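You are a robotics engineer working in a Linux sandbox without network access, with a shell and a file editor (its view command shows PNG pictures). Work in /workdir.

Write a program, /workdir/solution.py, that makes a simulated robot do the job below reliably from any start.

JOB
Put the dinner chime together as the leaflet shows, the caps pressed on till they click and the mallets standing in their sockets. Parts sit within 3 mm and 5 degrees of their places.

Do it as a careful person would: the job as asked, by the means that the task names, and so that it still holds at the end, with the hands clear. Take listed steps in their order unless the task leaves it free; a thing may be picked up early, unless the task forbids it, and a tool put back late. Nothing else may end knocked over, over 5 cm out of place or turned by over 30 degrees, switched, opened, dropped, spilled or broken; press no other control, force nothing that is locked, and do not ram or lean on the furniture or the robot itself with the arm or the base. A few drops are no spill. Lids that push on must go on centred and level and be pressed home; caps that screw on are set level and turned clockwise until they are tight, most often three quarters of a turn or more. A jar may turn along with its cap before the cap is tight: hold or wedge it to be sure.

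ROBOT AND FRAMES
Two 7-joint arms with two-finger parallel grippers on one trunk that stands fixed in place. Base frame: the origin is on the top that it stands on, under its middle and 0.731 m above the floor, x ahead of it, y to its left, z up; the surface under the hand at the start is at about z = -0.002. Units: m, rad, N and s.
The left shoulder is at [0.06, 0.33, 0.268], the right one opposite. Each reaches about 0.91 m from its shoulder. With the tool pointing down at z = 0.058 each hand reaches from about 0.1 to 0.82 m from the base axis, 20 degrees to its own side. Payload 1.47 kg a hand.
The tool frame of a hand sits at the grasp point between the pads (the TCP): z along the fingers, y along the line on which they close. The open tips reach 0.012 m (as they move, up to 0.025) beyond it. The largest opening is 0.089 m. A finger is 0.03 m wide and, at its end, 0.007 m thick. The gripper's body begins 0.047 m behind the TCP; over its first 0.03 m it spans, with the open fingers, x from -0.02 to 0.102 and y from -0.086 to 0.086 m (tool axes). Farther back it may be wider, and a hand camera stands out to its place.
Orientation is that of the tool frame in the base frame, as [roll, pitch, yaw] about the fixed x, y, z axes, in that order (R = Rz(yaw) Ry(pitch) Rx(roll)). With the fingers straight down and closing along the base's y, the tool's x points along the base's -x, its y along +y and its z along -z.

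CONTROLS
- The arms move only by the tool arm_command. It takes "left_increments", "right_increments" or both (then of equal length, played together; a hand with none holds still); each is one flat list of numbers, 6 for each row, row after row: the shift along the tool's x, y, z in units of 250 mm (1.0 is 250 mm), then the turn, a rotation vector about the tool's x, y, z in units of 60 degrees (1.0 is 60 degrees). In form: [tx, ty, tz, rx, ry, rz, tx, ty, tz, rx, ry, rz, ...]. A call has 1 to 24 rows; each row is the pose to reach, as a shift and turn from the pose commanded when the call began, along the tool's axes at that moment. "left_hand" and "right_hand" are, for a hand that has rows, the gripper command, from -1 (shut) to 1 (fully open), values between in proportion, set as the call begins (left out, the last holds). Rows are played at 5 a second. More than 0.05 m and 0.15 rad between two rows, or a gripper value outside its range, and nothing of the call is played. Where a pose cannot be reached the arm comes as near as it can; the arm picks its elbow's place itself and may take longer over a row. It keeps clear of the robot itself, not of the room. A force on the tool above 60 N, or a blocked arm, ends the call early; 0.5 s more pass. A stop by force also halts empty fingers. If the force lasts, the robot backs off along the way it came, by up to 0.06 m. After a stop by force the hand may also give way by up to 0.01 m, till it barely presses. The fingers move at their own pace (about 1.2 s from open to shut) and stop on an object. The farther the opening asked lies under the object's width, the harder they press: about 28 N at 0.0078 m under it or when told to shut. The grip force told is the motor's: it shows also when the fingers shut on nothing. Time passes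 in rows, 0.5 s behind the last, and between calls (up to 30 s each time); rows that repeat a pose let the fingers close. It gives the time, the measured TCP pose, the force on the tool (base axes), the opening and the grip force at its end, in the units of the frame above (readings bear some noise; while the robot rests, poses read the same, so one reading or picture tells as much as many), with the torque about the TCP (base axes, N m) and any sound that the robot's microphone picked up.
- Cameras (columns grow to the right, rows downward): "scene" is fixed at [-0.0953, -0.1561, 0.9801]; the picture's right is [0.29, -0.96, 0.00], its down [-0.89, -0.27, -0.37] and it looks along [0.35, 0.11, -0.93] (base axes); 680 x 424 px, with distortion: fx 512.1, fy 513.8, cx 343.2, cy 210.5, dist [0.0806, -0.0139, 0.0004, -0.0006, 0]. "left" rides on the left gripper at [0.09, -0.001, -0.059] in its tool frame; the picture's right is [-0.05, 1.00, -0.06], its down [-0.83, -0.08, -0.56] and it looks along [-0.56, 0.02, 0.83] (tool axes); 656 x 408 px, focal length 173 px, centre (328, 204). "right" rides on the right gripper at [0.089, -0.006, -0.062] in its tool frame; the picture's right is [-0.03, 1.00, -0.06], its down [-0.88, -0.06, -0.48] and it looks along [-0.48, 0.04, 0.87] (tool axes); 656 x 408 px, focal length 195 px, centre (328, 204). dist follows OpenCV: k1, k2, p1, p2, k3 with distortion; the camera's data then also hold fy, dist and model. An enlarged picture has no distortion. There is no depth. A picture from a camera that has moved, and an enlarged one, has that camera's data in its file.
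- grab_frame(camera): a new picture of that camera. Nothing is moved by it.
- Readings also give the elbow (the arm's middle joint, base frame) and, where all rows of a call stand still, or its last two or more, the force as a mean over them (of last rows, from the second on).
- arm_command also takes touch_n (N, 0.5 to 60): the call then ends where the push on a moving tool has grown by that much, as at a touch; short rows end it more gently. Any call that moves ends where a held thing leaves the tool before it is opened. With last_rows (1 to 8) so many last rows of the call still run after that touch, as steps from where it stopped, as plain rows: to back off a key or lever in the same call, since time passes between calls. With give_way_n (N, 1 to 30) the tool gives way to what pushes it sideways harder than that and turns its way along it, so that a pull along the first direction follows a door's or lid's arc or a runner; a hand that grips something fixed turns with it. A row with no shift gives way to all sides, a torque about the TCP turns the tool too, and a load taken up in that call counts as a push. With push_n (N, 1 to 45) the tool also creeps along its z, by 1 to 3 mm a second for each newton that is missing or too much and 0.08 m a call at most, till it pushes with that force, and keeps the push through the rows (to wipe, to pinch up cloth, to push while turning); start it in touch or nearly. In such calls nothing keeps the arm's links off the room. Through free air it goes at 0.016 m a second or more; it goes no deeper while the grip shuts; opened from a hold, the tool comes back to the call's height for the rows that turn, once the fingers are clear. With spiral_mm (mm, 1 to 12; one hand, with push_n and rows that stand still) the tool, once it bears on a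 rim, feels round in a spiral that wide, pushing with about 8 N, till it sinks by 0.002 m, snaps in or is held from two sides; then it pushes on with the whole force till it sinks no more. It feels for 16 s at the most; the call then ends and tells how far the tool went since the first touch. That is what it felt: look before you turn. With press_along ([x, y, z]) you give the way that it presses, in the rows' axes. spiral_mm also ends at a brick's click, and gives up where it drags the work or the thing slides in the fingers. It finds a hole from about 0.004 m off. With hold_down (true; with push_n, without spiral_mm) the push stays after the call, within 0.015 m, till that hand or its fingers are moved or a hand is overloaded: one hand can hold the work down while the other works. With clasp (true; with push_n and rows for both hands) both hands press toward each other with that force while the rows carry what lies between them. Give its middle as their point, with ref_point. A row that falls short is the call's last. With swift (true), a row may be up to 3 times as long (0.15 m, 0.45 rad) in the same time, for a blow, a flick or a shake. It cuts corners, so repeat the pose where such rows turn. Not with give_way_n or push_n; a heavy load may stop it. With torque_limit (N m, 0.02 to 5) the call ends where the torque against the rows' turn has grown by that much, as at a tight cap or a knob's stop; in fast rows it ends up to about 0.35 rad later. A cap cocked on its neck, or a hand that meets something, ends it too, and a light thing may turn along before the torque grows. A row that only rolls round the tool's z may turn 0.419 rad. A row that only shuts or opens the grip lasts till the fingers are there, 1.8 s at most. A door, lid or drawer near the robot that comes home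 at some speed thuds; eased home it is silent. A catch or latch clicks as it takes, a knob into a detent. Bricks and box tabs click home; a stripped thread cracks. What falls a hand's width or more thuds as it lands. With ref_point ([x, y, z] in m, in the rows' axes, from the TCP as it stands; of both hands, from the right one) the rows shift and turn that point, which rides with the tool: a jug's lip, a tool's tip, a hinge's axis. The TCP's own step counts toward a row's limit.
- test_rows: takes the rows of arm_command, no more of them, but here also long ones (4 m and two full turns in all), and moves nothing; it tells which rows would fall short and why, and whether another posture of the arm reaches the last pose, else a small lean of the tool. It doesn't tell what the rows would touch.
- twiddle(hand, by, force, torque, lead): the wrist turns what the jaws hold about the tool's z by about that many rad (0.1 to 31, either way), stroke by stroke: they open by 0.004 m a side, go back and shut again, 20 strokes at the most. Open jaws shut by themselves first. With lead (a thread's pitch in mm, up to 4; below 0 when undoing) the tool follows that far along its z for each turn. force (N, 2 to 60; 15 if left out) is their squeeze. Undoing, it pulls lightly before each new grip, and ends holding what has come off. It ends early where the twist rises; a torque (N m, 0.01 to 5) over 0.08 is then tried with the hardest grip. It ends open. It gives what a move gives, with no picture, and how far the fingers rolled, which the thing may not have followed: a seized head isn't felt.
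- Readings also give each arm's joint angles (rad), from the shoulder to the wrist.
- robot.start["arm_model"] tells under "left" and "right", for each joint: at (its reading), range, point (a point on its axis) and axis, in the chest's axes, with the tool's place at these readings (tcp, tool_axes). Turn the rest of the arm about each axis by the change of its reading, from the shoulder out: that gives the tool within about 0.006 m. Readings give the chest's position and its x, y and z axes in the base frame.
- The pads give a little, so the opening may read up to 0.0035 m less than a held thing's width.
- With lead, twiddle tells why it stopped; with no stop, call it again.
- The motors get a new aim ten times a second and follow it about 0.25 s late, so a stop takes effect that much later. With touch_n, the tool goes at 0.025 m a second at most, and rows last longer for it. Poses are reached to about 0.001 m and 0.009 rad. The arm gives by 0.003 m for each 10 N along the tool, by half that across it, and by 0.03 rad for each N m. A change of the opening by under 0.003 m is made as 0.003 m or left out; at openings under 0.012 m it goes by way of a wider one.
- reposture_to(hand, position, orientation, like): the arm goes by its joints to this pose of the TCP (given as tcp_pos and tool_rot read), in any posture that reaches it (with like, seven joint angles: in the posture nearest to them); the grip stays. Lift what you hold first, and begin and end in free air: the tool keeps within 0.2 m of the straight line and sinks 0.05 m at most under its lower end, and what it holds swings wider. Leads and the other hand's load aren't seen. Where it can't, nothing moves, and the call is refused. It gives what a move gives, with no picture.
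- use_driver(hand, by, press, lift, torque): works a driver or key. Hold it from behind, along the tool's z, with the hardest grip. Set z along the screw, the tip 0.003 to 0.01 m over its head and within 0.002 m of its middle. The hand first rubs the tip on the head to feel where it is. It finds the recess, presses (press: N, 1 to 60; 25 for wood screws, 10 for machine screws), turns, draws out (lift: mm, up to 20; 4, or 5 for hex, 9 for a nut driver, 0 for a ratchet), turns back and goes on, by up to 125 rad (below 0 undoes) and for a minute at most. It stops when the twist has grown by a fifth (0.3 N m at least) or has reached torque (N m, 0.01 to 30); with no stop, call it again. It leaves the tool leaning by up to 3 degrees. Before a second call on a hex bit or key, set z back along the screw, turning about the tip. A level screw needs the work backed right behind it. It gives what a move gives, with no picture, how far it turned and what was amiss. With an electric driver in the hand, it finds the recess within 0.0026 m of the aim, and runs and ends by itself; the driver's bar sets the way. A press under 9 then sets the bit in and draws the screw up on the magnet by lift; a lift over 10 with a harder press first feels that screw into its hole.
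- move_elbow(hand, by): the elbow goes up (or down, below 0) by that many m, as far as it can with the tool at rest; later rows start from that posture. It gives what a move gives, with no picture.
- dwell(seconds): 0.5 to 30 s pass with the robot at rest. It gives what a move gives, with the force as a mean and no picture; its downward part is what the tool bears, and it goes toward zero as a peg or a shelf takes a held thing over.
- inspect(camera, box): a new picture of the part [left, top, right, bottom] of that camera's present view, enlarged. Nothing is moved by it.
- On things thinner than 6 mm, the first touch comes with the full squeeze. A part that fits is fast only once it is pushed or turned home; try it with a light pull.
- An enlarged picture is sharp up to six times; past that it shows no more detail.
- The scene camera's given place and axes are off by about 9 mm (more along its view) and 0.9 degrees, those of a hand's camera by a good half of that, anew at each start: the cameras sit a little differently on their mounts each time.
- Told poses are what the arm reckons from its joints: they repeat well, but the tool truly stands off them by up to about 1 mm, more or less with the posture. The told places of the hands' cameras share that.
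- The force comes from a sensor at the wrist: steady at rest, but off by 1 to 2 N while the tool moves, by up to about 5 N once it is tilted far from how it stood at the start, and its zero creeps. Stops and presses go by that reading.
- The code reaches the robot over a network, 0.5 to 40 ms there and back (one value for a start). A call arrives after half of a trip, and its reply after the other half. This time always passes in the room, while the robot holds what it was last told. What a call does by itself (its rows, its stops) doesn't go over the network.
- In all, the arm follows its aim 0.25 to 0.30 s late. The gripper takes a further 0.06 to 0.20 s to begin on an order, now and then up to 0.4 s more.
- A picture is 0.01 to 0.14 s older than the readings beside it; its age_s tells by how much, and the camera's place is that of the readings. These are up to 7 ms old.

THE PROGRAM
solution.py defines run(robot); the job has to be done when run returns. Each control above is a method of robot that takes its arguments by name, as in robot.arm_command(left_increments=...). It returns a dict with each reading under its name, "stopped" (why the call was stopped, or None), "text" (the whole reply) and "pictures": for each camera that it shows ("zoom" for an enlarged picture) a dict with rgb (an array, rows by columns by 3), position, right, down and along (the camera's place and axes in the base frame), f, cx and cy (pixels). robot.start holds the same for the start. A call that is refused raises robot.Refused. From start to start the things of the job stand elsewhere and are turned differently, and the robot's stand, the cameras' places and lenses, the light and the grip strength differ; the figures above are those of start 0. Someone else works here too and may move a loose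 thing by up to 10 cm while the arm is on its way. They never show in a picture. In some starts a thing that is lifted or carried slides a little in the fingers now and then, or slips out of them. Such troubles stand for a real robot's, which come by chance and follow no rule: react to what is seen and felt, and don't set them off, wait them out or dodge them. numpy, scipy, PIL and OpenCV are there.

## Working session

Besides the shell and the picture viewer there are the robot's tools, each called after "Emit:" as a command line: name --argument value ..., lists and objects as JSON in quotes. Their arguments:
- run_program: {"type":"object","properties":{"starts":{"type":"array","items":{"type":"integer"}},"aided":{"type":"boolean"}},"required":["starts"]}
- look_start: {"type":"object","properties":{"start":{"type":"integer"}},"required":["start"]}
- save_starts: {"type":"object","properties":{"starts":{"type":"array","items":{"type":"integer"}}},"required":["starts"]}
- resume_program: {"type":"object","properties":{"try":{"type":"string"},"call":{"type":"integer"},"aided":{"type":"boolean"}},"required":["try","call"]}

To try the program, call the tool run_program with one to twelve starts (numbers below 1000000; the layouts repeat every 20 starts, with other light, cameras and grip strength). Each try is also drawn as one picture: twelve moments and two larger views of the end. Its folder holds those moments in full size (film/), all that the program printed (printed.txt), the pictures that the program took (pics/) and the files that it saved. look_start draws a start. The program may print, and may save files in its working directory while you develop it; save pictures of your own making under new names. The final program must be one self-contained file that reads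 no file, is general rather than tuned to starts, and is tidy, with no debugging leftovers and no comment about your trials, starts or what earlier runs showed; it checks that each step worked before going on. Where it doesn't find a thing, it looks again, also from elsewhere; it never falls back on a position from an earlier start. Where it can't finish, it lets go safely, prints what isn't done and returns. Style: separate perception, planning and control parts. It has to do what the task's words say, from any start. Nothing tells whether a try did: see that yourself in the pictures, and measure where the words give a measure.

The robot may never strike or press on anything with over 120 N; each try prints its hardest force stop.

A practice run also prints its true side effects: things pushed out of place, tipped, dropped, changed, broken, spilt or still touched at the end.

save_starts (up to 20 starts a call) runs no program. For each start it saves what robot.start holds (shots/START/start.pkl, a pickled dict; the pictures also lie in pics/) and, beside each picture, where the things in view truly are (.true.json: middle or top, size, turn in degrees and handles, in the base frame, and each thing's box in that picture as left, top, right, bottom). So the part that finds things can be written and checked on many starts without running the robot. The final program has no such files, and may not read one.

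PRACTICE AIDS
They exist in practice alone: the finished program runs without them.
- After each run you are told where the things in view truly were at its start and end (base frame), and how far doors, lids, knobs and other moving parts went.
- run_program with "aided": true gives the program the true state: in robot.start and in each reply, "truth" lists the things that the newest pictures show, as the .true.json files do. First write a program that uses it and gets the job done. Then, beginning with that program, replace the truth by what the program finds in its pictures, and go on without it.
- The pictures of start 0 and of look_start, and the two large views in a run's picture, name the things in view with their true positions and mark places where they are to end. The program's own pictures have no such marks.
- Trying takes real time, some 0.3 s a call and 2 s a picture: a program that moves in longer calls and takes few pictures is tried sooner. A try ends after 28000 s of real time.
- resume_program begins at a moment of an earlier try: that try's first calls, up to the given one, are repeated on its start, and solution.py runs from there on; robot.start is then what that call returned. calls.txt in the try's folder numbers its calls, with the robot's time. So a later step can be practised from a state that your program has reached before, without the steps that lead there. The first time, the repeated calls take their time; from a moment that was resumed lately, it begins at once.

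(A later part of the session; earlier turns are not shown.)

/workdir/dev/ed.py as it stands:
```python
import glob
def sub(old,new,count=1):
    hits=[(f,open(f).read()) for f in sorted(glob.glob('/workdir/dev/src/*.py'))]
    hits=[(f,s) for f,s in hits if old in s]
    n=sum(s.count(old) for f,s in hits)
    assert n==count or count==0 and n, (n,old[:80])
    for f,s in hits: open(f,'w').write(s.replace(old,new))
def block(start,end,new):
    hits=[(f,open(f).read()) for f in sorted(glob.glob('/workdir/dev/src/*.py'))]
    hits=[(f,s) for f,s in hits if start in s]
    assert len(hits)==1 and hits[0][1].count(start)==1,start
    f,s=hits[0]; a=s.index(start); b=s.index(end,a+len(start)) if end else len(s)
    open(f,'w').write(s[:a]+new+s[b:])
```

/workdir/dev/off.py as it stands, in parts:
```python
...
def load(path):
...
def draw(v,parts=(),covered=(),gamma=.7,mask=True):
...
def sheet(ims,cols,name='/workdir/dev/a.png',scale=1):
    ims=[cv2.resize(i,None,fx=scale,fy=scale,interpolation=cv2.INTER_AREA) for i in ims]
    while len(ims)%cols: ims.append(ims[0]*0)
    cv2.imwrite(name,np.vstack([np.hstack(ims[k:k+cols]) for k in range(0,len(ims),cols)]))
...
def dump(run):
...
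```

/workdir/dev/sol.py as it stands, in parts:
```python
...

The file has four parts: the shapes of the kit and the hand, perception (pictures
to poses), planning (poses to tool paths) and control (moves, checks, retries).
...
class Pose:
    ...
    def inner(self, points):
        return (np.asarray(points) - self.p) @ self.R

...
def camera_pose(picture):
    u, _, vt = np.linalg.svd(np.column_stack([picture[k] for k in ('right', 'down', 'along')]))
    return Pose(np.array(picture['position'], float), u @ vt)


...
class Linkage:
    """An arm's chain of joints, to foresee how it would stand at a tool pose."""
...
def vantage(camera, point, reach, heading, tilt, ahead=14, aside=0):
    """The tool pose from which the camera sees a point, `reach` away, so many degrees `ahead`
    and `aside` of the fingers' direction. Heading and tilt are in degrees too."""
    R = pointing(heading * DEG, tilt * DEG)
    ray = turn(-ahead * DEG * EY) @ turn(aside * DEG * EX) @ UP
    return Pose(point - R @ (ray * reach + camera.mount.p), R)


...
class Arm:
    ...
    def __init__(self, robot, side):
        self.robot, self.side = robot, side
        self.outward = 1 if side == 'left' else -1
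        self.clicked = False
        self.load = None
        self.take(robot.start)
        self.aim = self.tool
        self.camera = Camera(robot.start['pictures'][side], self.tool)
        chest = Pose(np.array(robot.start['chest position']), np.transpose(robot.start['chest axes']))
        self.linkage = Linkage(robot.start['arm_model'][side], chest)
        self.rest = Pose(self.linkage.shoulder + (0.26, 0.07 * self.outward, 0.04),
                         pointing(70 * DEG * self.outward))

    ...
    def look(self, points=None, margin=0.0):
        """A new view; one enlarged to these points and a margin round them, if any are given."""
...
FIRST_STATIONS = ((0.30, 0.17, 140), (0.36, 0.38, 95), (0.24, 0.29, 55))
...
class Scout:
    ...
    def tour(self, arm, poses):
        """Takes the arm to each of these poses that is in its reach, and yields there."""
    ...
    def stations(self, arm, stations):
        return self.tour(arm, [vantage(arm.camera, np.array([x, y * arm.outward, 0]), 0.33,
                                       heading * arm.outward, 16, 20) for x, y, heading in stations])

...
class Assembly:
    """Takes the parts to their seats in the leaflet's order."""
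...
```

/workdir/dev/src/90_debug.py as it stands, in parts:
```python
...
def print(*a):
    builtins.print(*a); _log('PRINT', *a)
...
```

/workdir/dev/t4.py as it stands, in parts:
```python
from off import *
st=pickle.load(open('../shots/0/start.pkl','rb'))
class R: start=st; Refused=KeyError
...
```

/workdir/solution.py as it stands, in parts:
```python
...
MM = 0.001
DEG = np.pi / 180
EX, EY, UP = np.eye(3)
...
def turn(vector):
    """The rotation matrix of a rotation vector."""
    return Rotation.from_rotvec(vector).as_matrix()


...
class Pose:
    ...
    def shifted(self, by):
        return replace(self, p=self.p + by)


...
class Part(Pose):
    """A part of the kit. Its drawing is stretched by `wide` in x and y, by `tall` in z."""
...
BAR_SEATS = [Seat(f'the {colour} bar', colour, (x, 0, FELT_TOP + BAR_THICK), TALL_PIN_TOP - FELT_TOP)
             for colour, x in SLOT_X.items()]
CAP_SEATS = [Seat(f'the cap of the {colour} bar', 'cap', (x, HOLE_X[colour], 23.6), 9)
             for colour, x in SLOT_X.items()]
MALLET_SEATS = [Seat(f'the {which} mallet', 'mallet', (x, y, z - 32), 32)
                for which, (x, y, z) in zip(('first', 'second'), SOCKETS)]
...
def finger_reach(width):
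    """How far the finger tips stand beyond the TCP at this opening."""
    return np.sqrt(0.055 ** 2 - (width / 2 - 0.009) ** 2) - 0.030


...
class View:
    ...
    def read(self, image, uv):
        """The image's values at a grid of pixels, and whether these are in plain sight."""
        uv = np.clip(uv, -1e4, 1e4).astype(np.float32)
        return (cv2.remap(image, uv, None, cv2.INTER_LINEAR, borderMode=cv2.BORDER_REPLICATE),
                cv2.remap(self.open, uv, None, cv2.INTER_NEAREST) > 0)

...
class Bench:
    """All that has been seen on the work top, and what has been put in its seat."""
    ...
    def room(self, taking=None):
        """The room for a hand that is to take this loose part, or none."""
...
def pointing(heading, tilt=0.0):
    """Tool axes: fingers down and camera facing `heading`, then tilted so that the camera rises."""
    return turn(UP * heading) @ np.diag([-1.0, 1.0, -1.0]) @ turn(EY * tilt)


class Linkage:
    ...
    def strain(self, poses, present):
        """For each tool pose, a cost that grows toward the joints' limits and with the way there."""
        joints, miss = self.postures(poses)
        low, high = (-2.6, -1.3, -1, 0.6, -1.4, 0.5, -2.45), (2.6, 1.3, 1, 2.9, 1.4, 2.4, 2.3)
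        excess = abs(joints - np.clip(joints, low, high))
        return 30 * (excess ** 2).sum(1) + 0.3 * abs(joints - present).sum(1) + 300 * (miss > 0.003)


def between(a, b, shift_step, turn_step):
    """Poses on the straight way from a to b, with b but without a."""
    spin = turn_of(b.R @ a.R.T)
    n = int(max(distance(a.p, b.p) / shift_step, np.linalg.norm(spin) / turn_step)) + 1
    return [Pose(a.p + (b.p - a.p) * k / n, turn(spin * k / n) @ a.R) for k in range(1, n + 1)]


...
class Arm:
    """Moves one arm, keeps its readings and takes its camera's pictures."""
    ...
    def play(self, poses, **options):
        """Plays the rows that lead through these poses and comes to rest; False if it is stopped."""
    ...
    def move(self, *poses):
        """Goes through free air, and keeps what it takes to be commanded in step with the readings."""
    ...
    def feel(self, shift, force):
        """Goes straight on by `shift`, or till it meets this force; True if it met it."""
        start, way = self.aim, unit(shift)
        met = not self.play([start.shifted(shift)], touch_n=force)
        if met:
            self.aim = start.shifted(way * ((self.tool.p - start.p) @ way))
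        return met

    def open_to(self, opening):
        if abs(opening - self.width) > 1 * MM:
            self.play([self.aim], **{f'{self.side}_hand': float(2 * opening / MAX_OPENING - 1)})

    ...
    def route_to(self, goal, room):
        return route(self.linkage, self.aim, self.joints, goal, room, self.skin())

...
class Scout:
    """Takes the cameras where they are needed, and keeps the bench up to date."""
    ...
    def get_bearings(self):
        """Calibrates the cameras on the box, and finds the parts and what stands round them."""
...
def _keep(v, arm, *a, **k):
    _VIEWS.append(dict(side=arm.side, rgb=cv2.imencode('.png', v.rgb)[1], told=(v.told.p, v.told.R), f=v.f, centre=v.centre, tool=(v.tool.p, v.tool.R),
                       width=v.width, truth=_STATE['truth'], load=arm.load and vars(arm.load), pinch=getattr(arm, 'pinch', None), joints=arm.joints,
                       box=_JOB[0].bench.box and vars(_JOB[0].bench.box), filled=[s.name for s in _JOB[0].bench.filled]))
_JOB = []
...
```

View /workdir/dev/a.png

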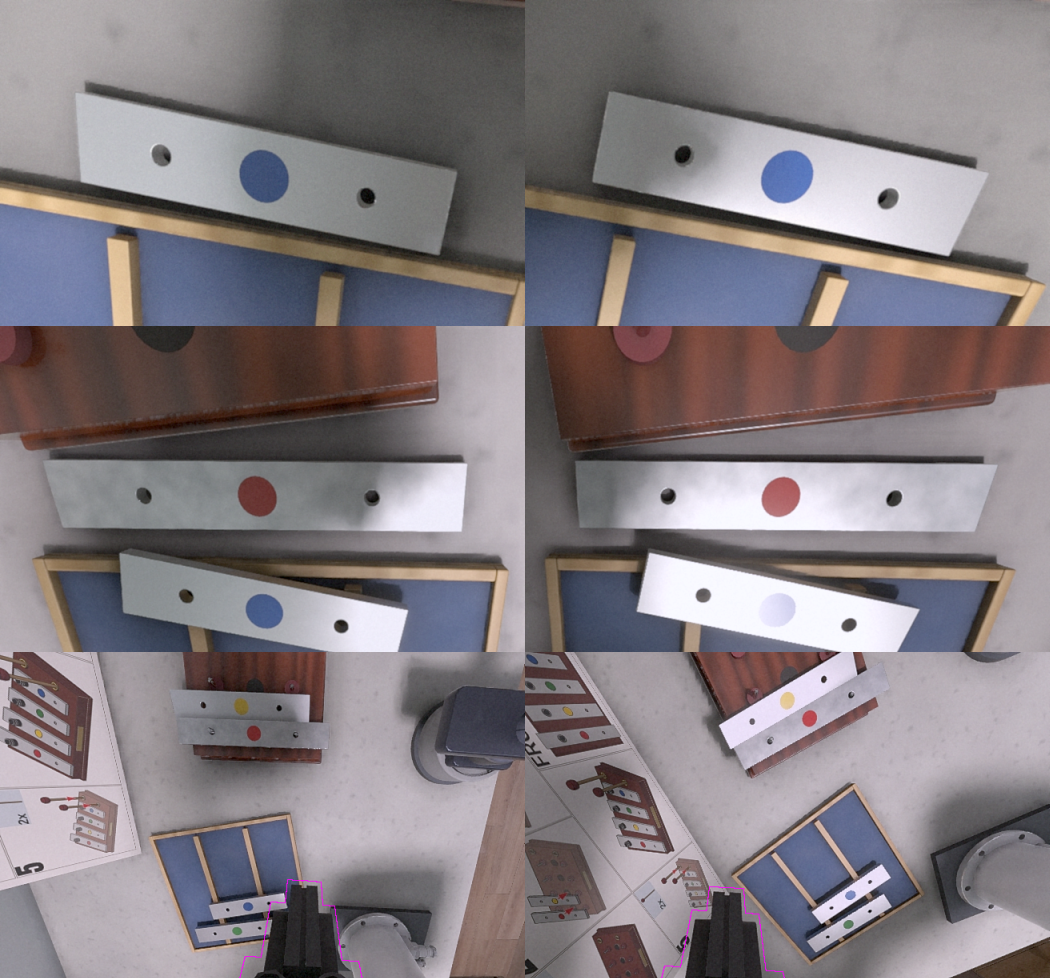

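```bash
cd /workdir/dev && cat > t6.py <<'E'
from off import *
d,cams,V=dump('010_start5')
ims=[cv2.resize(cv2.imread('../runs/010_start5/film/'+f),(656,408)) for f in ('09_274s.png','11_364s.png')]
ims+= [cv2.resize(cv2.imread('../shots/5/pics/000_scene.png'),(656,408))]
for k in range(20,35):
    if V[k].side=='left' and V[k].f<200: print(k,V[k].tool.p)
ims+=[draw(V[32])]
sheet(ims,2)
E
python t6.py; grep -i -m3 "block" ../runs/010_start5/printed.txt | cut -c1-300
```

```text
30 [0.262 0.197 0.252]
32 [0.352 0.425 0.252]
34 [0.263 0.329 0.252]
```

View /workdir/dev/a.png

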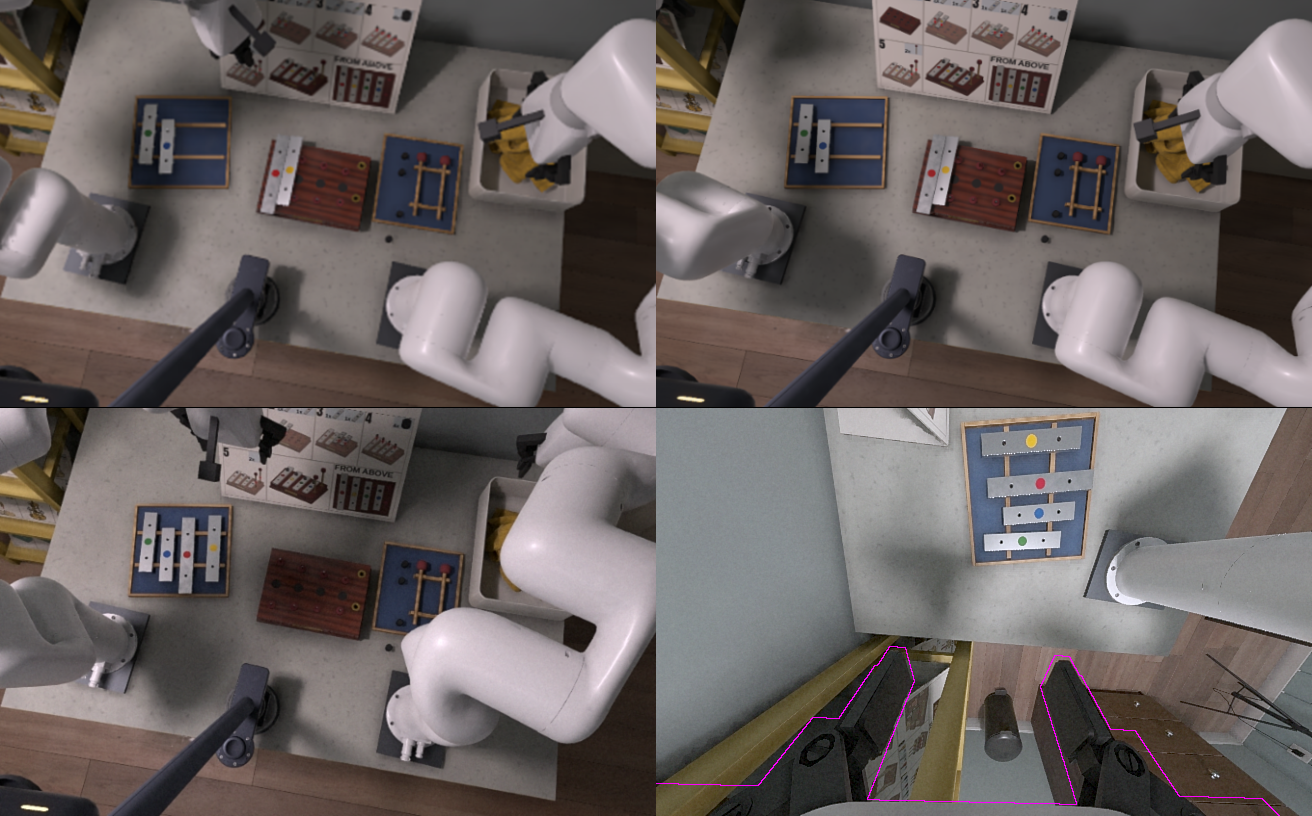

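```bash
cd /workdir/dev && cat > t7.py <<'E'
from off import *
import os
ims=[]
for s in range(20):
    p=f'../shots/{s}/start.pkl'
    if not os.path.exists(p): continue
    pic=pickle.load(open(p,'rb'))['pictures']['scene']; cam=camera_pose(pic)
    y,x=np.meshgrid(np.arange(.95,-.95,-.005),np.arange(.85,-.3,-.005))
    q=cam.inner(np.dstack([x,y,x*0])); n=q[...,:2]/q[...,2:]; r2=(n**2).sum(2,keepdims=True); k=pic['dist']
    uv=n*(1+k[0]*r2+k[1]*r2**2)*pic['f']+(pic['cx'],pic['cy'])
    im=cv2.remap(pic['rgb'][:,:,::-1].copy(),uv.astype(np.float32),None,cv2.INTER_LINEAR); im=(255*(im/255)**.7).astype(np.uint8)
    for yy in (.5,.6,-.5,-.6): im[::3,int((.95-yy)/.005)]=(0,0,255)
    for xx in (0,.6): im[int((.85-xx)/.005),::3]=(0,0,255)
    cv2.putText(im,str(s),(3,15),0,.5,(0,255,0)); ims.append(im)
sheet(ims,4)
st=pickle.load(open('../shots/0/start.pkl','rb')); chest=Pose(np.array(st['chest position']),np.transpose(st['chest axes']))
for side in ('left','right'):
    L=Linkage(st['arm_model'][side],chest); print(side,L.points,L.axes,L.at,st['arm_model'][side]['range'],sep='\n') if side=='left' else 0
E
python t7.py
```

```text
left
[[0.06  0.33  0.268]
 [0.06  0.33  0.268]
 [0.013 0.384 0.552]
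 [0.053 0.352 0.565]
 [0.325 0.131 0.586]
 [0.325 0.131 0.586]
 [0.383 0.082 0.489]]
[[ 0.     0.    -1.   ]
 [ 0.75   0.661  0.   ]
 [ 0.162 -0.183 -0.97 ]
 [ 0.632  0.774 -0.041]
 [-0.76   0.629  0.161]
 [ 0.637  0.771 -0.   ]
 [ 0.     0.     1.   ]]
[ 0.848 -0.247 -0.169  1.976 -0.041  1.408 -2.449]
[[-3.05433, 3.05433], [-2.02458, 2.05949], [-3.05433, 3.05433], [-0.05236, 3.15905], [-3.05433, 3.05433], [-1.65806, 3.10669], [-3.05433, 3.05433]]
```

View /workdir/dev/a.png

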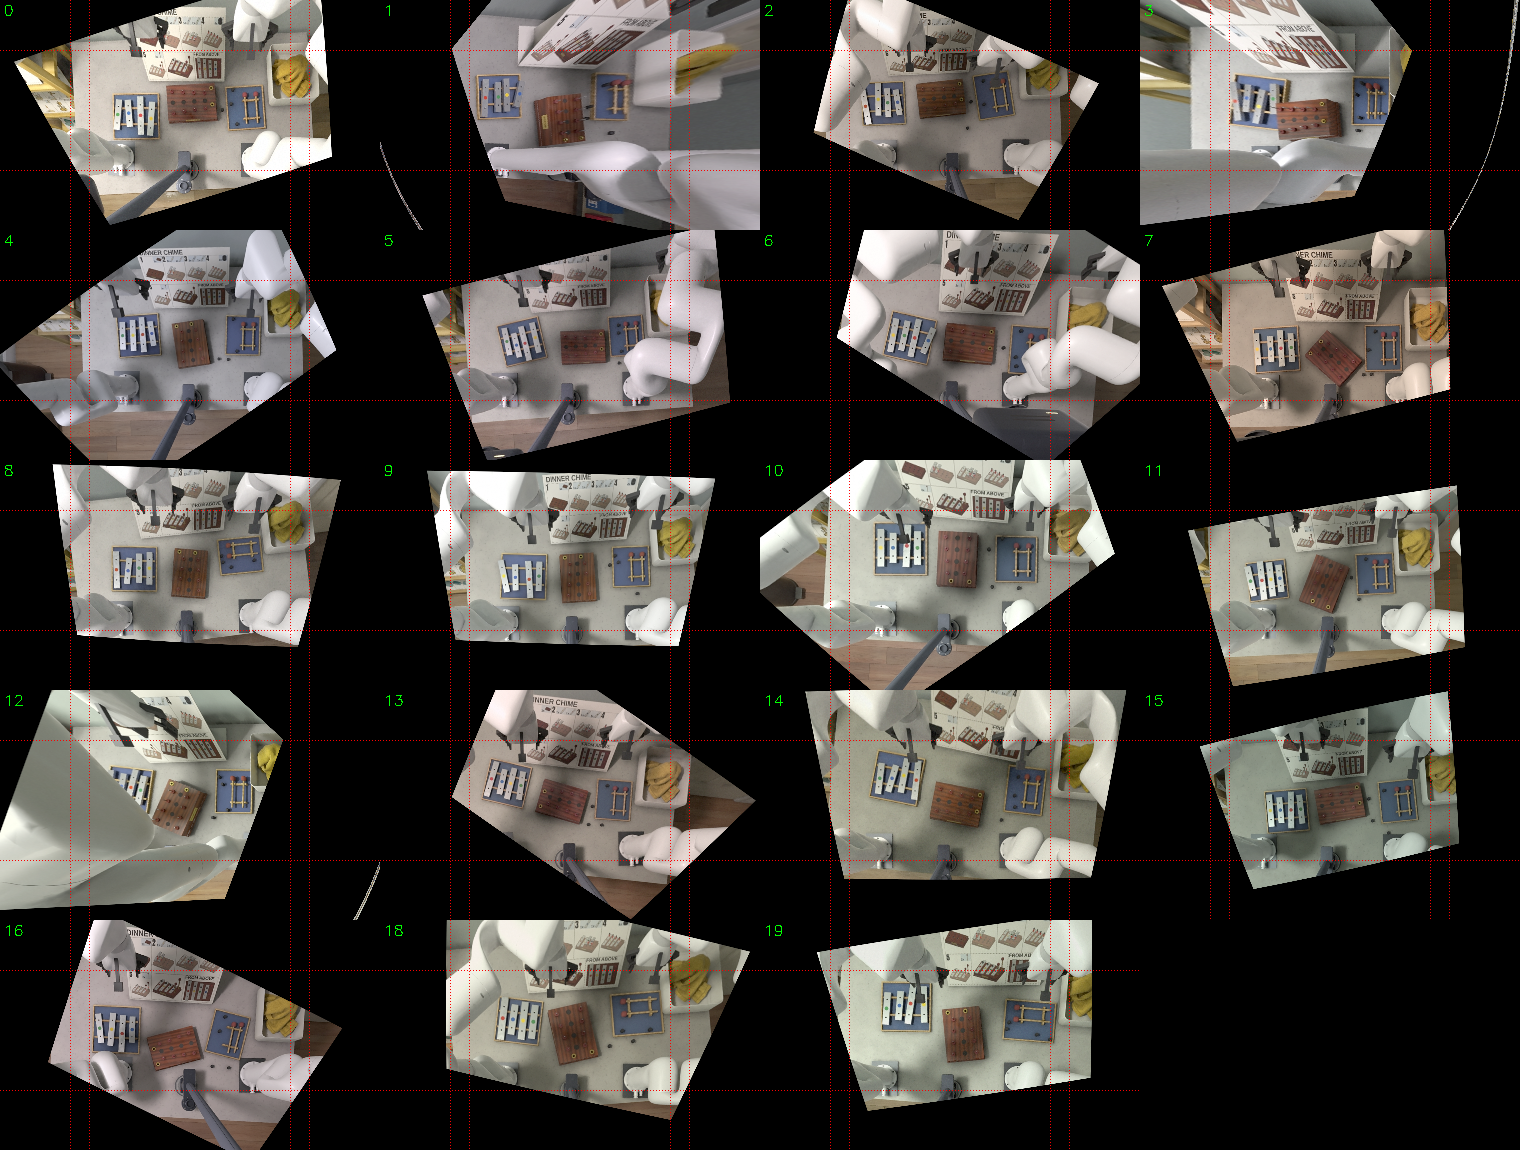

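```bash
cd /workdir/dev
cat > t7.py <<'E'
from off import *
import os
for s in range(20):
    p=f'../shots/{s}/start.pkl'
    if os.path.exists(p): print(s,np.array(pickle.load(open(p,'rb'))['pictures']['scene']['position']).round(2),end=' ')
print()
st=pickle.load(open('../shots/0/start.pkl','rb')); chest=Pose(np.array(st['chest position']),np.transpose(st['chest axes']))
def hinges(L,q):
    R=np.eye(3);sh=np.zeros(3);H=[]
    for p,a,an in zip(L.points,L.axes,q-L.at):
        H.append(R@p+sh); R=R@turn(an*a); sh=H[-1]-R@p
    return np.array(H)
for run in ['009_start0','010_start1','010_start3','010_start4']:
    d=pickle.load(open(f'../runs/{run}/dump.pkl','rb'))
    for side in ('left','right'):
        L=Linkage(st['arm_model'][side],chest)
        Q=np.array([e['joints'] for e in d['views'][:104] if e['side']==side]); H=np.array([hinges(L,q) for q in Q])
        print(run,side,'elbow',H[:,3].min(0),H[:,3].max(0),'wrist',H[:,5].min(0),H[:,5].max(0))
E
python t7.py
cat > /tmp/test.py <<'E'

def run(robot):
    arm = Arm(robot, 'left')
    def truth():
        r = robot.grab_frame(camera='left')
        for t in r['truth']:
            if 'bar' in t['name'] and 'cap' not in t['name'] or 'box' in t['name']: print('  ', t['name'], t['centre'], t['yaw'], t['tilt'])
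        return r['truth']
    T = truth()
    for name, way in (('blue', (0, -0.025, 0)), ('red', (-0.05, 0, 0)), ('yellow', (0.04, 0, 0))):
        t = [t for t in T if t['name'].startswith(name + ' spot')]
        if t and ((name == 'blue' and t[0]['centre'][0] > 0.37) or (name == 'red' and t[0]['centre'][2] < 0) or t[0]['tilt'] > 5): break
    t = t[0]; top = np.array(t['centre']) + UP * t['size'][2] / 2
    arm.open_to(0)
    h = (t['yaw'] + 90) * DEG
    poses = [Pose(top + UP * (finger_reach(0) + 0.015), pointing(h + k * np.pi)) for k in (0, 1)]
    pose = poses[np.argmin(arm.linkage.strain(poses, arm.joints))]
    arm.move(*arm.route_to(pose, Bench([(0, 0)]).room()))
    f0 = arm.force
    print(arm.feel(-UP * 0.03, 3), arm.tool.p, arm.force - f0)
    arm.play([arm.aim.shifted(-UP * 2 * MM)]); print(arm.tool.p, arm.force - f0)
    for k in range(4):
        arm.play(between(arm.aim, arm.aim.shifted(np.array(way) / 4), 4 * MM, 1)); print(arm.tool.p, arm.force - f0)
    arm.move(arm.aim.shifted(UP * 0.04)); truth()
E
cat src/[0-8]*.py /tmp/test.py > ../solution.py
```

```text
0 [-0.1  -0.16  0.98] 1 [0.08 0.88 0.5 ] 2 [0.06 0.1  1.03] 3 [ 0.07 -0.69  0.5 ] 4 [ 0.04 -0.15  1.01] 5 [-0.03 -0.14  1.07] 6 [-0.1   0.09  1.02] 7 [-0.07 -0.07  0.98] 8 [-0.05  0.01  1.  ] 9 [-0.05  0.01  1.03] 10 [ 0.03 -0.22  1.02] 11 [-0.   -0.05  1.02] 12 [ 0.11 -0.61  0.69] 13 [-0.01  0.17  1.02] 14 [-0.04 -0.1   1.04] 15 [ 0.02 -0.12  0.99] 16 [-0.01  0.16  1.04] 18 [-0.05  0.06  1.04] 19 [ 0.02 -0.15  1.04] 
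009_start0 left elbow [-0.192  0.188  0.413] [0.165 0.517 0.564] wrist [ 0.115 -0.066  0.321] [0.442 0.458 0.554]
009_start0 right elbow [-0.158 -0.605  0.328] [ 0.306 -0.17   0.565] wrist [ 0.146 -0.467  0.292] [0.444 0.036 0.554]
010_start1 left elbow [-0.154  0.282  0.256] [0.258 0.627 0.564] wrist [ 0.162 -0.016  0.307] [0.442 0.543 0.554]
010_start1 right elbow [-0.037 -0.628  0.255] [ 0.146 -0.167  0.561] wrist [ 0.146 -0.544  0.333] [0.338 0.107 0.555]
010_start3 left elbow [-0.177  0.315  0.346] [0.196 0.591 0.565] wrist [0.141 0.008 0.32 ] [0.357 0.549 0.554]
010_start3 right elbow [-0.186 -0.573  0.284] [ 0.221 -0.046  0.56 ] wrist [ 0.068 -0.446  0.31 ] [0.491 0.15  0.554]
010_start4 left elbow [-0.237  0.216  0.25 ] [0.272 0.623 0.563] wrist [ 0.043 -0.049  0.325] [0.404 0.611 0.554]
010_start4 right elbow [-0.232 -0.627  0.249] [ 0.305 -0.249  0.558] wrist [ 0.037 -0.617  0.33 ] [0.405 0.067 0.554]
```

Emit:
resume_program --try "010_start1" --call 207 --aided true

```text
start 1: the program crashed; ended at 294 s after 0 calls; force stops 0; side effects: none; picture: runs/011_start1/film.png
truly, at the start (base frame, m): chime box middle [0.258, 0.034, 0.036], turned -173.0 degrees; red spot tone bar middle [0.367, 0.414, 0.016], turned -92.0 degrees; yellow spot tone bar middle [0.384, 0.304, 0.016], turned -87.0 degrees; green spot tone bar middle [0.373, 0.348, 0.016], turned -88.0 degrees; blue spot tone bar middle [0.391, 0.238, 0.016], turned -102.0 degrees; chime mallet middle [0.388, -0.276, 0.018], turned -90.0 degrees; chime mallet middle [0.388, -0.33, 0.018], turned -90.0 degrees; bar cap middle [0.204, -0.286, 0.006], turned -104.0 degrees; bar cap middle [0.278, -0.142, 0.006], turned -109.0 degrees; bar cap middle [0.341, -0.162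, 0.006], turned 74.0 degrees; bar cap middle [0.454, -0.237, 0.012], turned 97.0 degrees; mallet tray middle [0.396, -0.277, 0.008], turned -91.0 degrees; leaflet middle [0.65, 0.017, 0.149], turned -91.0 degrees; bar tray middle [0.382, 0.33, 0.005], turned -87.0 degrees; yellow t-shirt middle [0.516, -0.538, 0.036], its own corners (two of the hem, then the upper outer ends) [[0.515, -0.454, 0.004], [0.521, -0.531, 0.004], [0.41, -0.586, 0.003], [0.601, -0.483, 0.003]], the middle of its top edge [0.488, -0.626, 0.007], 21% lying open; clothes basket middle [0.507, -0.534, 0.039], turned 178.0 degrees
truly, at the end (base frame, m): chime box middle [0.258, 0.034, 0.036], turned -173.0 degrees; red spot tone bar middle [0.346, 0.046, 0.056], turned -173.0 degrees; yellow spot tone bar middle [0.295, 0.039, 0.056], turned -173.0 degrees; green spot tone bar middle [0.245, 0.032, 0.056], turned -173.0 degrees; blue spot tone bar middle [0.378, 0.196, 0.002], turned -88.0 degrees; chime mallet middle [0.388, -0.276, 0.018], turned -90.0 degrees; chime mallet middle [0.388, -0.33, 0.018], turned -90.0 degrees; bar cap middle [0.204, -0.286, 0.006], turned -104.0 degrees; bar cap middle [0.278, -0.142, 0.006], turned -109.0 degrees; bar cap middle [0.341, -0.162, 0.006], turned 74.0 degrees; bar cap middle [0.454, -0.237, 0.012], turned 97.0 degrees; bar tray middle [0.382, 0.33, 0.005], turned -87.0 degrees; leaflet middle [0.65, 0.017, 0.149], turned -91.0 degrees; mallet tray middle [0.396, -0.277, 0.008], turned -91.0 degrees; yellow t-shirt middle [0.516, -0.538, 0.036], its own corners (two of the hem, then the upper outer ends) [[0.515, -0.454, 0.004], [0.521, -0.531, 0.004], [0.41, -0.586, 0.003], [0.601, -0.483, 0.003]], the middle of its top edge [0.488, -0.626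, 0.007], 21% lying open; clothes basket middle [0.507, -0.534, 0.039], turned 178.0 degrees
Traceback (most recent call last):
  File "solution.py", line 1703, in run
    arm = Arm(robot, 'left')
  File "solution.py", line 1161, in __init__
    self.camera = Camera(robot.start['pictures'][side], self.tool)
                         ~~~~~~~~~~~~~~~~~~~~~~~^^^^^^
KeyError: 'left'
```

Emit:
resume_program --try "010_start6" --call 123 --aided true

```text
start 6: the program crashed; ended at 184 s after 0 calls; force stops 0; side effects: none; picture: runs/012_start6/film.png
truly, at the start (base frame, m): chime box middle [0.274, -0.091, 0.029], turned -95.0 degrees; red spot tone bar middle [0.304, 0.176, 0.01], turned 78.0 degrees; yellow spot tone bar middle [0.317, 0.282, 0.01], turned 80.0 degrees; green spot tone bar middle [0.315, 0.227, 0.01], turned 78.0 degrees; blue spot tone bar middle [0.291, 0.109, 0.01], turned 67.0 degrees; chime mallet middle [0.244, -0.393, 0.011], turned -94.0 degrees; chime mallet middle [0.24, -0.448, 0.011], turned -94.0 degrees; bar cap middle [0.171, -0.329, 0.006], turned -27.0 degrees; bar cap middle [0.216, -0.327, 0.006], turned -79.0 degrees; bar cap middle [0.264, -0.268, 0.0], turned 144.0 degrees; bar cap middle [0.347, -0.352, 0.006], turned -47.0 degrees; leaflet middle [0.541, -0.16, 0.126], turned -93.0 degrees; yellow t-shirt middle [0.381, -0.645, 0.03], its own corners (two of the hem, then the upper outer ends) [[0.382, -0.562, -0.003], [0.385, -0.639, -0.003], [0.273, -0.69, -0.003], [0.466, -0.594, -0.003]], the middle of its top edge [0.351, -0.732, 0.001], 20% lying open; clothes basket middle [0.371, -0.642, 0.034], turned 176.0 degrees; mallet tray middle [0.251, -0.394, 0.002], turned -94.0 degrees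; bar tray middle [0.309, 0.202, -0.001], turned -102.0 degrees
truly, at the end (base frame, m): chime box middle [0.274, -0.091, 0.029], turned -95.0 degrees; red spot tone bar middle [0.283, 0.059, -0.004], turned 79.0 degrees; yellow spot tone bar middle [0.317, 0.282, 0.01], turned 80.0 degrees; green spot tone bar middle [0.315, 0.227, 0.01], turned 78.0 degrees; blue spot tone bar middle [0.291, 0.109, 0.01], turned 67.0 degrees; chime mallet middle [0.244, -0.393, 0.011], turned -94.0 degrees; chime mallet middle [0.24, -0.448, 0.011], turned -94.0 degrees; bar cap middle [0.171, -0.329, 0.006], turned -27.0 degrees; bar cap middle [0.216, -0.327, 0.006], turned -79.0 degrees; bar cap middle [0.264, -0.268, 0.0], turned 144.0 degrees; bar cap middle [0.347, -0.352, 0.006], turned -47.0 degrees; bar tray middle [0.31, 0.202, -0.001], turned -102.0 degrees; leaflet middle [0.541, -0.16, 0.126], turned -93.0 degrees; mallet tray middle [0.251, -0.394, 0.002], turned -94.0 degrees; yellow t-shirt middle [0.381, -0.645, 0.03], its own corners (two of the hem, then the upper outer ends) [[0.382, -0.562, -0.003], [0.385, -0.639, -0.003], [0.273, -0.69, -0.003], [0.466, -0.594, -0.003]], the middle of its top edge [0.351, -0.732, 0.001], 20% lying open; clothes basket middle [0.371, -0.642, 0.034], turned 176.0 degrees
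Traceback (most recent call last):
  File "solution.py", line 1703, in run
    arm = Arm(robot, 'left')
  File "solution.py", line 1161, in __init__
    self.camera = Camera(robot.start['pictures'][side], self.tool)
                         ~~~~~~~~~~~~~~~~~~~~~~~^^^^^^
KeyError: 'left'
```

Emit:
resume_program --try "010_start5" --call 167 --aided true

```text
start 5: the program crashed; ended at 244 s after 0 calls; force stops 0; side effects: none; picture: runs/013_start5/film.png
truly, at the start (base frame, m): chime box middle [0.263, -0.069, 0.021], turned -88.0 degrees; red spot tone bar middle [0.285, 0.221, 0.006], turned 103.0 degrees; yellow spot tone bar middle [0.313, 0.169, 0.006], turned 103.0 degrees; green spot tone bar middle [0.295, 0.311, 0.006], turned 102.0 degrees; blue spot tone bar middle [0.276, 0.263, 0.006], turned 104.0 degrees; chime mallet middle [0.316, -0.285, 0.008], turned -86.0 degrees; chime mallet middle [0.319, -0.335, 0.008], turned -86.0 degrees; bar cap middle [0.243, -0.259, 0.003], turned -179.0 degrees; bar cap middle [0.185, -0.248, -0.003], turned 123.0 degrees; bar cap middle [0.335, -0.246, 0.003], turned -122.0 degrees; bar cap middle [0.373, -0.245, 0.003], turned -107.0 degrees; yellow t-shirt middle [0.464, -0.491, 0.023], its own corners (two of the hem, then the upper outer ends) [[0.454, -0.418, -0.005], [0.466, -0.485, -0.005], [0.375, -0.543, -0.005], [0.531, -0.436, -0.005]], the middle of its top edge [0.447, -0.571, -0.001], 20% lying open; clothes basket middle [0.455, -0.489, 0.028], turned -176.0 degrees; leaflet middle [0.54, -0.002, 0.107], turned -86.0 degrees; mallet tray middle [0.322, -0.285, 0.0], turned -86.0 degrees; bar tray middle [0.297, 0.24, -0.004], turned -77.0 degrees
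truly, at the end (base frame, m): chime box middle [0.263, -0.069, 0.021], turned -88.0 degrees; red spot tone bar middle [0.26, 0.014, 0.038], turned 92.0 degrees; yellow spot tone bar middle [0.275, -0.013, 0.035], turned 92.0 degrees; green spot tone bar middle [0.295, 0.311, 0.006], turned 102.0 degrees; blue spot tone bar middle [0.276, 0.263, 0.006], turned 104.0 degrees; chime mallet middle [0.316, -0.285, 0.008], turned -86.0 degrees; chime mallet middle [0.319, -0.335, 0.008], turned -86.0 degrees; bar cap middle [0.243, -0.259, 0.003], turned -179.0 degrees; bar cap middle [0.185, -0.248, -0.003], turned 123.0 degrees; bar cap middle [0.335, -0.246, 0.003], turned -122.0 degrees; bar cap middle [0.373, -0.245, 0.003], turned -107.0 degrees; bar tray middle [0.297, 0.24, -0.004], turned -77.0 degrees; yellow t-shirt middle [0.464, -0.491, 0.023], its own corners (two of the hem, then the upper outer ends) [[0.454, -0.418, -0.005], [0.466, -0.485, -0.005], [0.375, -0.543, -0.005], [0.531, -0.436, -0.005]], the middle of its top edge [0.447, -0.571, -0.001], 20% lying open; mallet tray middle [0.322, -0.285, 0.0], turned -86.0 degrees; clothes basket middle [0.455, -0.489, 0.028], turned -176.0 degrees; leaflet middle [0.54, -0.002, 0.107], turned -86.0 degrees
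Traceback (most recent call last):
  File "solution.py", line 1703, in run
    arm = Arm(robot, 'left')
  File "solution.py", line 1161, in __init__
    self.camera = Camera(robot.start['pictures'][side], self.tool)
                         ~~~~~~~~~~~~~~~~~~~~~~~^^^^^^
KeyError: 'left'
```

```bash
cd /workdir/dev && python - <<'E'
import pickle,numpy as np
st=pickle.load(open('../shots/0/start.pkl','rb'))
s=open('/tmp/test.py').read()
s=s.replace("    arm = Arm(robot, 'left')\n","    robot.start = dict(robot.grab_frame(camera='left'), arm_model=%r)\n    arm = Arm(robot, 'left')\n"%({'left':st['arm_model']['left']},))
open('/tmp/test.py','w').write(s)
E
cat src/[0-8]*.py /tmp/test.py > ../solution.py; grep -c array\( /tmp/test.py
```

```text
2
```

Emit:
resume_program --try "010_start1" --call 207 --aided true

```text
start 1: the program crashed; ended at 295 s after 1 calls; force stops 0; side effects: none; picture: runs/014_start1/film.png
truly, at the start (base frame, m): chime box middle [0.258, 0.034, 0.036], turned -173.0 degrees; red spot tone bar middle [0.367, 0.414, 0.016], turned -92.0 degrees; yellow spot tone bar middle [0.384, 0.304, 0.016], turned -87.0 degrees; green spot tone bar middle [0.373, 0.348, 0.016], turned -88.0 degrees; blue spot tone bar middle [0.391, 0.238, 0.016], turned -102.0 degrees; chime mallet middle [0.388, -0.276, 0.018], turned -90.0 degrees; chime mallet middle [0.388, -0.33, 0.018], turned -90.0 degrees; bar cap middle [0.204, -0.286, 0.006], turned -104.0 degrees; bar cap middle [0.278, -0.142, 0.006], turned -109.0 degrees; bar cap middle [0.341, -0.162, 0.006], turned 74.0 degrees; bar cap middle [0.454, -0.237, 0.012], turned 97.0 degrees; mallet tray middle [0.396, -0.277, 0.008], turned -91.0 degrees; leaflet middle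 [0.65, 0.017, 0.149], turned -91.0 degrees; bar tray middle [0.382, 0.33, 0.005], turned -87.0 degrees; yellow t-shirt middle [0.516, -0.538, 0.036], its own corners (two of the hem, then the upper outer ends) [[0.515, -0.454, 0.004], [0.521, -0.531, 0.004], [0.41, -0.586, 0.003], [0.601, -0.483, 0.003]], the middle of its top edge [0.488, -0.626, 0.007], 21% lying open; clothes basket middle [0.507, -0.534, 0.039], turned 178.0 degrees
truly, at the end (base frame, m): chime box middle [0.258, 0.034, 0.036], turned -173.0 degrees; red spot tone bar middle [0.346, 0.046, 0.056], turned -173.0 degrees; yellow spot tone bar middle [0.295, 0.039, 0.056], turned -173.0 degrees; blue spot tone bar middle [0.378, 0.196, 0.002], turned -88.0 degrees; chime mallet middle [0.388, -0.276, 0.018], turned -90.0 degrees; chime mallet middle [0.388, -0.33, 0.018], turned -90.0 degrees; bar cap middle [0.204, -0.286, 0.006], turned -104.0 degrees; bar cap middle [0.454, -0.237, 0.012], turned 97.0 degrees; bar tray middle [0.382, 0.33, 0.005], turned -87.0 degrees; leaflet middle [0.65, 0.017, 0.149], turned -91.0 degrees; mallet tray middle [0.396, -0.277, 0.008], turned -91.0 degrees; yellow t-shirt middle [0.516, -0.538, 0.036], its own corners (two of the hem, then the upper outer ends) [[0.515, -0.454, 0.004], [0.521, -0.531, 0.004], [0.41, -0.586, 0.003], [0.601, -0.483, 0.003]], the middle of its top edge [0.488, -0.626, 0.007], 21% lying open; clothes basket middle [0.507, -0.534, 0.039], turned 178.0 degrees
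Traceback (most recent call last):
  File "solution.py", line 1704, in run
    arm = Arm(robot, 'left')
  File "solution.py", line 1159, in __init__
    self.take(robot.start)
    ~~~~~~~~~^^^^^^^^^^^^^
  File "solution.py", line 1171, in take
    self.tool = Pose(reading('tcp_pos'), Rotation.from_euler('xyz', reading('tool_rot')).as_matrix())
                     ~~~~~~~^^^^^^^^^^^
  File "solution.py", line 1169, in reading
    return np.array(reply[f'{self.side}_{name}'], float)
                    ~~~~~^^^^^^^^^^^^^^^^^^^^^^^
KeyError: 'left_tcp_pos'
```

```bash
cd /workdir/dev && cat > resume.py <<'E'
"""resume.py RUN CALL [extra.py]: builds a dev solution.py that takes over the state of an earlier try"""
import sys,re,pickle,base64,zlib,glob,numpy as np
run,call=sys.argv[1],int(sys.argv[2])
d=pickle.load(open(f'/workdir/runs/{run}/dump.pkl','rb')); st=pickle.load(open('/workdir/shots/0/start.pkl','rb'))
if 'call' in d['views'][0]: e=[e for e in d['views'] if e['call']<=call][-1]
else: e=d['views'][[int(m[2]) for l in open(f'/workdir/runs/{run}/log.txt') if (m:=re.search(r' c(\d+) v(\d+)',l)) and int(m[1])<=call][-1]]
filled=[l.split('SEATED ')[1].strip() for l in open(f'/workdir/runs/{run}/log.txt') if 'SEATED' in l and int(re.search(r' c(\d+) ',l)[1])<=call]
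S=dict(cams=d['cams'],clutter=d['clutter'].astype(np.float16),wood=d['wood'],box=e['box'],filled=sorted(set(e['filled']+filled)),loose=e.get('loose',[]),arm_model=st['arm_model'])
blob=base64.b85encode(zlib.compress(pickle.dumps(S))).decode()
src=''.join(open(f).read() for f in sorted(glob.glob('/workdir/dev/src/*.py')))
src+=f'''
import base64, zlib
_S = pickle.loads(zlib.decompress(base64.b85decode({blob!r})))
_STATE['calls'] = {call}
def _bearings(self):
    b = self.bench
    b.box, b.clutter, b.woodwork, b.loose = Part(**_S['box']), _S['clutter'].astype(float), _S['wood'].astype(float), [Part(**p) for p in _S['loose']]
    b.filled = [s for s in BAR_SEATS + CAP_SEATS + MALLET_SEATS if s.name in _S['filled']]
    _JOB[0].clicked = [s for s in b.filled if s in CAP_SEATS]
    for a in self.arms: a.camera.error, a.camera.white = _S['cams'][a.side]['error'], _S['cams'][a.side]['white']
    Arm.unwind = _unwind
_unwind = Arm.unwind; Arm.unwind = lambda s: None; Scout.get_bearings = _bearings
_run2 = run
def run(robot):
    pics = {{k: dict(position=c['mount'][0], right=c['mount'][1][:, 0], down=c['mount'][1][:, 1], along=c['mount'][1][:, 2], f=c['f'], rgb=np.zeros((408, 656, 3))) for k, c in _S['cams'].items()}}
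    r = robot.dwell(seconds=0.5); _STATE['calls'] += 1
    for k, p in pics.items():
        R = Rotation.from_euler('xyz', r[k + '_tool_rot']).as_matrix()
        for n in ('position', 'right', 'down', 'along'): p[n] = R @ p[n]
        p['position'] = p['position'] + r[k + '_tcp_pos']
    robot.start = dict(r, pictures=pics, arm_model=_S['arm_model'])
    _run2(robot)
'''
if len(sys.argv)>3: src+=open(sys.argv[3]).read()
open('/workdir/solution.py','w').write(src); compile(src,'s','exec'); print(len(src),S['filled'])
E
python - <<'E'
from ed import *
sub("joints=arm.joints,\n","joints=arm.joints, call=_STATE['calls'], loose=[vars(p) for p in _JOB[0].bench.loose],\n")
s=open('/tmp/test.py').read()
a=s.index('def run'); b=s.index('    def truth')
s=s[:a]+"def _work(self):\n    self.scout.get_bearings(); arm = self.arms[0]; robot = arm.robot\n"+s[b:]+"Assembly.work = _work\n"
s=s.replace('arm.tool.p,','arm.tool.p * 1000,')
open('/tmp/test.py','w').write(s)
E
python resume.py 010_start1 207 /tmp/test.py
```

```text
195782 ['the green bar', 'the red bar', 'the yellow bar']
```

Emit:
resume_program --try "010_start1" --call 207 --aided true

```text
start 1: the program ran to its end; ended at 319 s after 15 calls; force stops 0; side effects: none; picture: runs/015_start1/film.png
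truly, at the start (base frame, m): chime box middle [0.258, 0.034, 0.036], turned -173.0 degrees; red spot tone bar middle [0.367, 0.414, 0.016], turned -92.0 degrees; yellow spot tone bar middle [0.384, 0.304, 0.016], turned -87.0 degrees; green spot tone bar middle [0.373, 0.348, 0.016], turned -88.0 degrees; blue spot tone bar middle [0.391, 0.238, 0.016], turned -102.0 degrees; chime mallet middle [0.388, -0.276, 0.018], turned -90.0 degrees; chime mallet middle [0.388, -0.33, 0.018], turned -90.0 degrees; bar cap middle [0.204, -0.286, 0.006], turned -104.0 degrees; bar cap middle [0.278, -0.142, 0.006], turned -109.0 degrees; bar cap middle [0.341, -0.162, 0.006], turned 74.0 degrees; bar cap middle [0.454, -0.237, 0.012], turned 97.0 degrees; mallet tray middle [0.396, -0.277, 0.008], turned -91.0 degrees; leaflet middle [0.65, 0.017, 0.149], turned -91.0 degrees; bar tray middle [0.382, 0.33, 0.005], turned -87.0 degrees; yellow t-shirt middle [0.516, -0.538, 0.036], its own corners (two of the hem, then the upper outer ends) [[0.515, -0.454, 0.004], [0.521, -0.531, 0.004], [0.41, -0.586, 0.003], [0.601, -0.483, 0.003]], the middle of its top edge [0.488, -0.626, 0.007], 21% lying open; clothes basket middle [0.507, -0.534, 0.039], turned 178.0 degrees
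truly, at the end (base frame, m): chime box middle [0.258, 0.034, 0.036], turned -173.0 degrees; red spot tone bar middle [0.346, 0.046, 0.056], turned -173.0 degrees; yellow spot tone bar middle [0.295, 0.039, 0.056], turned -173.0 degrees; green spot tone bar middle [0.245, 0.032, 0.056], turned -173.0 degrees; blue spot tone bar middle [0.378, 0.171, 0.002], turned -88.0 degrees; chime mallet middle [0.388, -0.276, 0.018], turned -90.0 degrees; chime mallet middle [0.388, -0.33, 0.018], turned -90.0 degrees; bar cap middle [0.204, -0.286, 0.006], turned -104.0 degrees; bar cap middle [0.341, -0.162, 0.006], turned 74.0 degrees; bar cap middle [0.454, -0.237, 0.012], turned 97.0 degrees; bar tray middle [0.382, 0.33, 0.005], turned -87.0 degrees; mallet tray middle [0.396, -0.277, 0.008], turned -91.0 degrees; yellow t-shirt middle [0.516, -0.538, 0.036], its own corners (two of the hem, then the upper outer ends) [[0.515, -0.454, 0.004], [0.521, -0.531, 0.004], [0.41, -0.586, 0.003], [0.601, -0.483, 0.003]], the middle of its top edge [0.488, -0.626, 0.007], 21% lying open; clothes basket middle [0.507, -0.534, 0.039], turned 178.0 degrees
   chime box [0.258, 0.034, 0.036] -173.0 0
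   red spot tone bar [0.346, 0.046, 0.056] -173.0 0
   yellow spot tone bar [0.295, 0.039, 0.056] -173.0 0
   blue spot tone bar [0.378, 0.196, 0.002] -88.0 0
   bar tray [0.382, 0.33, 0.005] -87.0 0
True [378.4 196.4  31. ] [0.  0.6 1. ]
[378.8 195.2  31.1] [-1.2  1.5  6.1]
[379.  189.4  31. ] [-0.8  2.3  5.7]
[379.3 183.4  31.3] [-0.6  2.2  5.7]
[379.1 176.6  31. ] [-0.4  1.2  5.9]
[378.7 171.5  31.1] [-0.5  2.4  6.2]
   chime box [0.258, 0.034, 0.036] -173.0 0
   red spot tone bar [0.346, 0.046, 0.056] -173.0 0
   yellow spot tone bar [0.295, 0.039, 0.056] -173.0 0
   green spot tone bar [0.245, 0.032, 0.056] -173.0 0
   blue spot tone bar [0.378, 0.171, 0.002] -88.0 0
   bar tray [0.382, 0.33, 0.005] -87.0 0
Not done: the blue bar is not in its place; the cap of the red bar is not in its place; the cap of the yellow bar is not in its place; the cap of the green bar is not in its place; the cap of the blue bar is not in its place; the first mallet is not in its place; the second mallet is not in its place.
clock 319 calls 222 views 0 cpu 0
```

```bash
cd /workdir/dev && cat > /tmp/test.py <<'E'
def _work(self):
    self.scout.get_bearings(); arm = self.scout.call(self.arms[1]); robot = arm.robot
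    arm.open_to(0.03)
    for _ in self.scout.stations(arm, FIRST_STATIONS[2:]): arm.look()
    T = [t for t in _STATE['truth'] if t['name'] == 'bar cap']; print([(t['centre'], t['yaw'], t['tilt']) for t in T])
    t = max(T, key=lambda t: t['tilt']); c = np.array(t['centre'])
    for _ in self.scout.tour(arm, [vantage(arm.camera, c, 0.16, h, -12, 30) for h in (90, 30, -30, -90, -150, 150)]): arm.look(c, 0.012)
Assembly.work = _work
Assembly.undone = lambda s: []
E
python resume.py 010_start1 207 /tmp/test.py
```

```text
194956 ['the green bar', 'the red bar', 'the yellow bar']
```

Emit:
resume_program --try "010_start1" --call 207 --aided true

```text
start 1: the program ran to its end; ended at 327 s after 21 calls; force stops 0; side effects: none; picture: runs/016_start1/film.png
truly, at the start (base frame, m): chime box middle [0.258, 0.034, 0.036], turned -173.0 degrees; red spot tone bar middle [0.367, 0.414, 0.016], turned -92.0 degrees; yellow spot tone bar middle [0.384, 0.304, 0.016], turned -87.0 degrees; green spot tone bar middle [0.373, 0.348, 0.016], turned -88.0 degrees; blue spot tone bar middle [0.391, 0.238, 0.016], turned -102.0 degrees; chime mallet middle [0.388, -0.276, 0.018], turned -90.0 degrees; chime mallet middle [0.388, -0.33, 0.018], turned -90.0 degrees; bar cap middle [0.204, -0.286, 0.006], turned -104.0 degrees; bar cap middle [0.278, -0.142, 0.006], turned -109.0 degrees; bar cap middle [0.341, -0.162, 0.006], turned 74.0 degrees; bar cap middle [0.454, -0.237, 0.012], turned 97.0 degrees; mallet tray middle [0.396, -0.277, 0.008], turned -91.0 degrees; leaflet middle [0.65, 0.017, 0.149], turned -91.0 degrees; bar tray middle [0.382, 0.33, 0.005], turned -87.0 degrees; yellow t-shirt middle [0.516, -0.538, 0.036], its own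 corners (two of the hem, then the upper outer ends) [[0.515, -0.454, 0.004], [0.521, -0.531, 0.004], [0.41, -0.586, 0.003], [0.601, -0.483, 0.003]], the middle of its top edge [0.488, -0.626, 0.007], 21% lying open; clothes basket middle [0.507, -0.534, 0.039], turned 178.0 degrees
truly, at the end (base frame, m): chime box middle [0.258, 0.034, 0.036], turned -173.0 degrees; red spot tone bar middle [0.346, 0.046, 0.056], turned -173.0 degrees; yellow spot tone bar middle [0.295, 0.039, 0.056], turned -173.0 degrees; blue spot tone bar middle [0.378, 0.196, 0.002], turned -88.0 degrees; chime mallet middle [0.388, -0.276, 0.018], turned -90.0 degrees; chime mallet middle [0.388, -0.33, 0.018], turned -90.0 degrees; bar cap middle [0.204, -0.286, 0.006], turned -104.0 degrees; bar cap middle [0.454, -0.237, 0.012], turned 97.0 degrees; bar tray middle [0.382, 0.33, 0.005], turned -87.0 degrees; mallet tray middle [0.396, -0.277, 0.008], turned -91.0 degrees; yellow t-shirt middle [0.516, -0.538, 0.036], its own corners (two of the hem, then the upper outer ends) [[0.515, -0.454, 0.004], [0.521, -0.531, 0.004], [0.41, -0.586, 0.003], [0.601, -0.483, 0.003]], the middle of its top edge [0.488, -0.626, 0.007], 21% lying open; clothes basket middle [0.507, -0.534, 0.039], turned 178.0 degrees
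[([0.204, -0.286, 0.006], -104.0, 89), ([0.278, -0.142, 0.006], -109.0, 0), ([0.341, -0.162, 0.006], 74.0, 0), ([0.454, -0.237, 0.012], 97.0, 0)]
The chime is put together.
clock 327 calls 228 views 4 cpu 0
```

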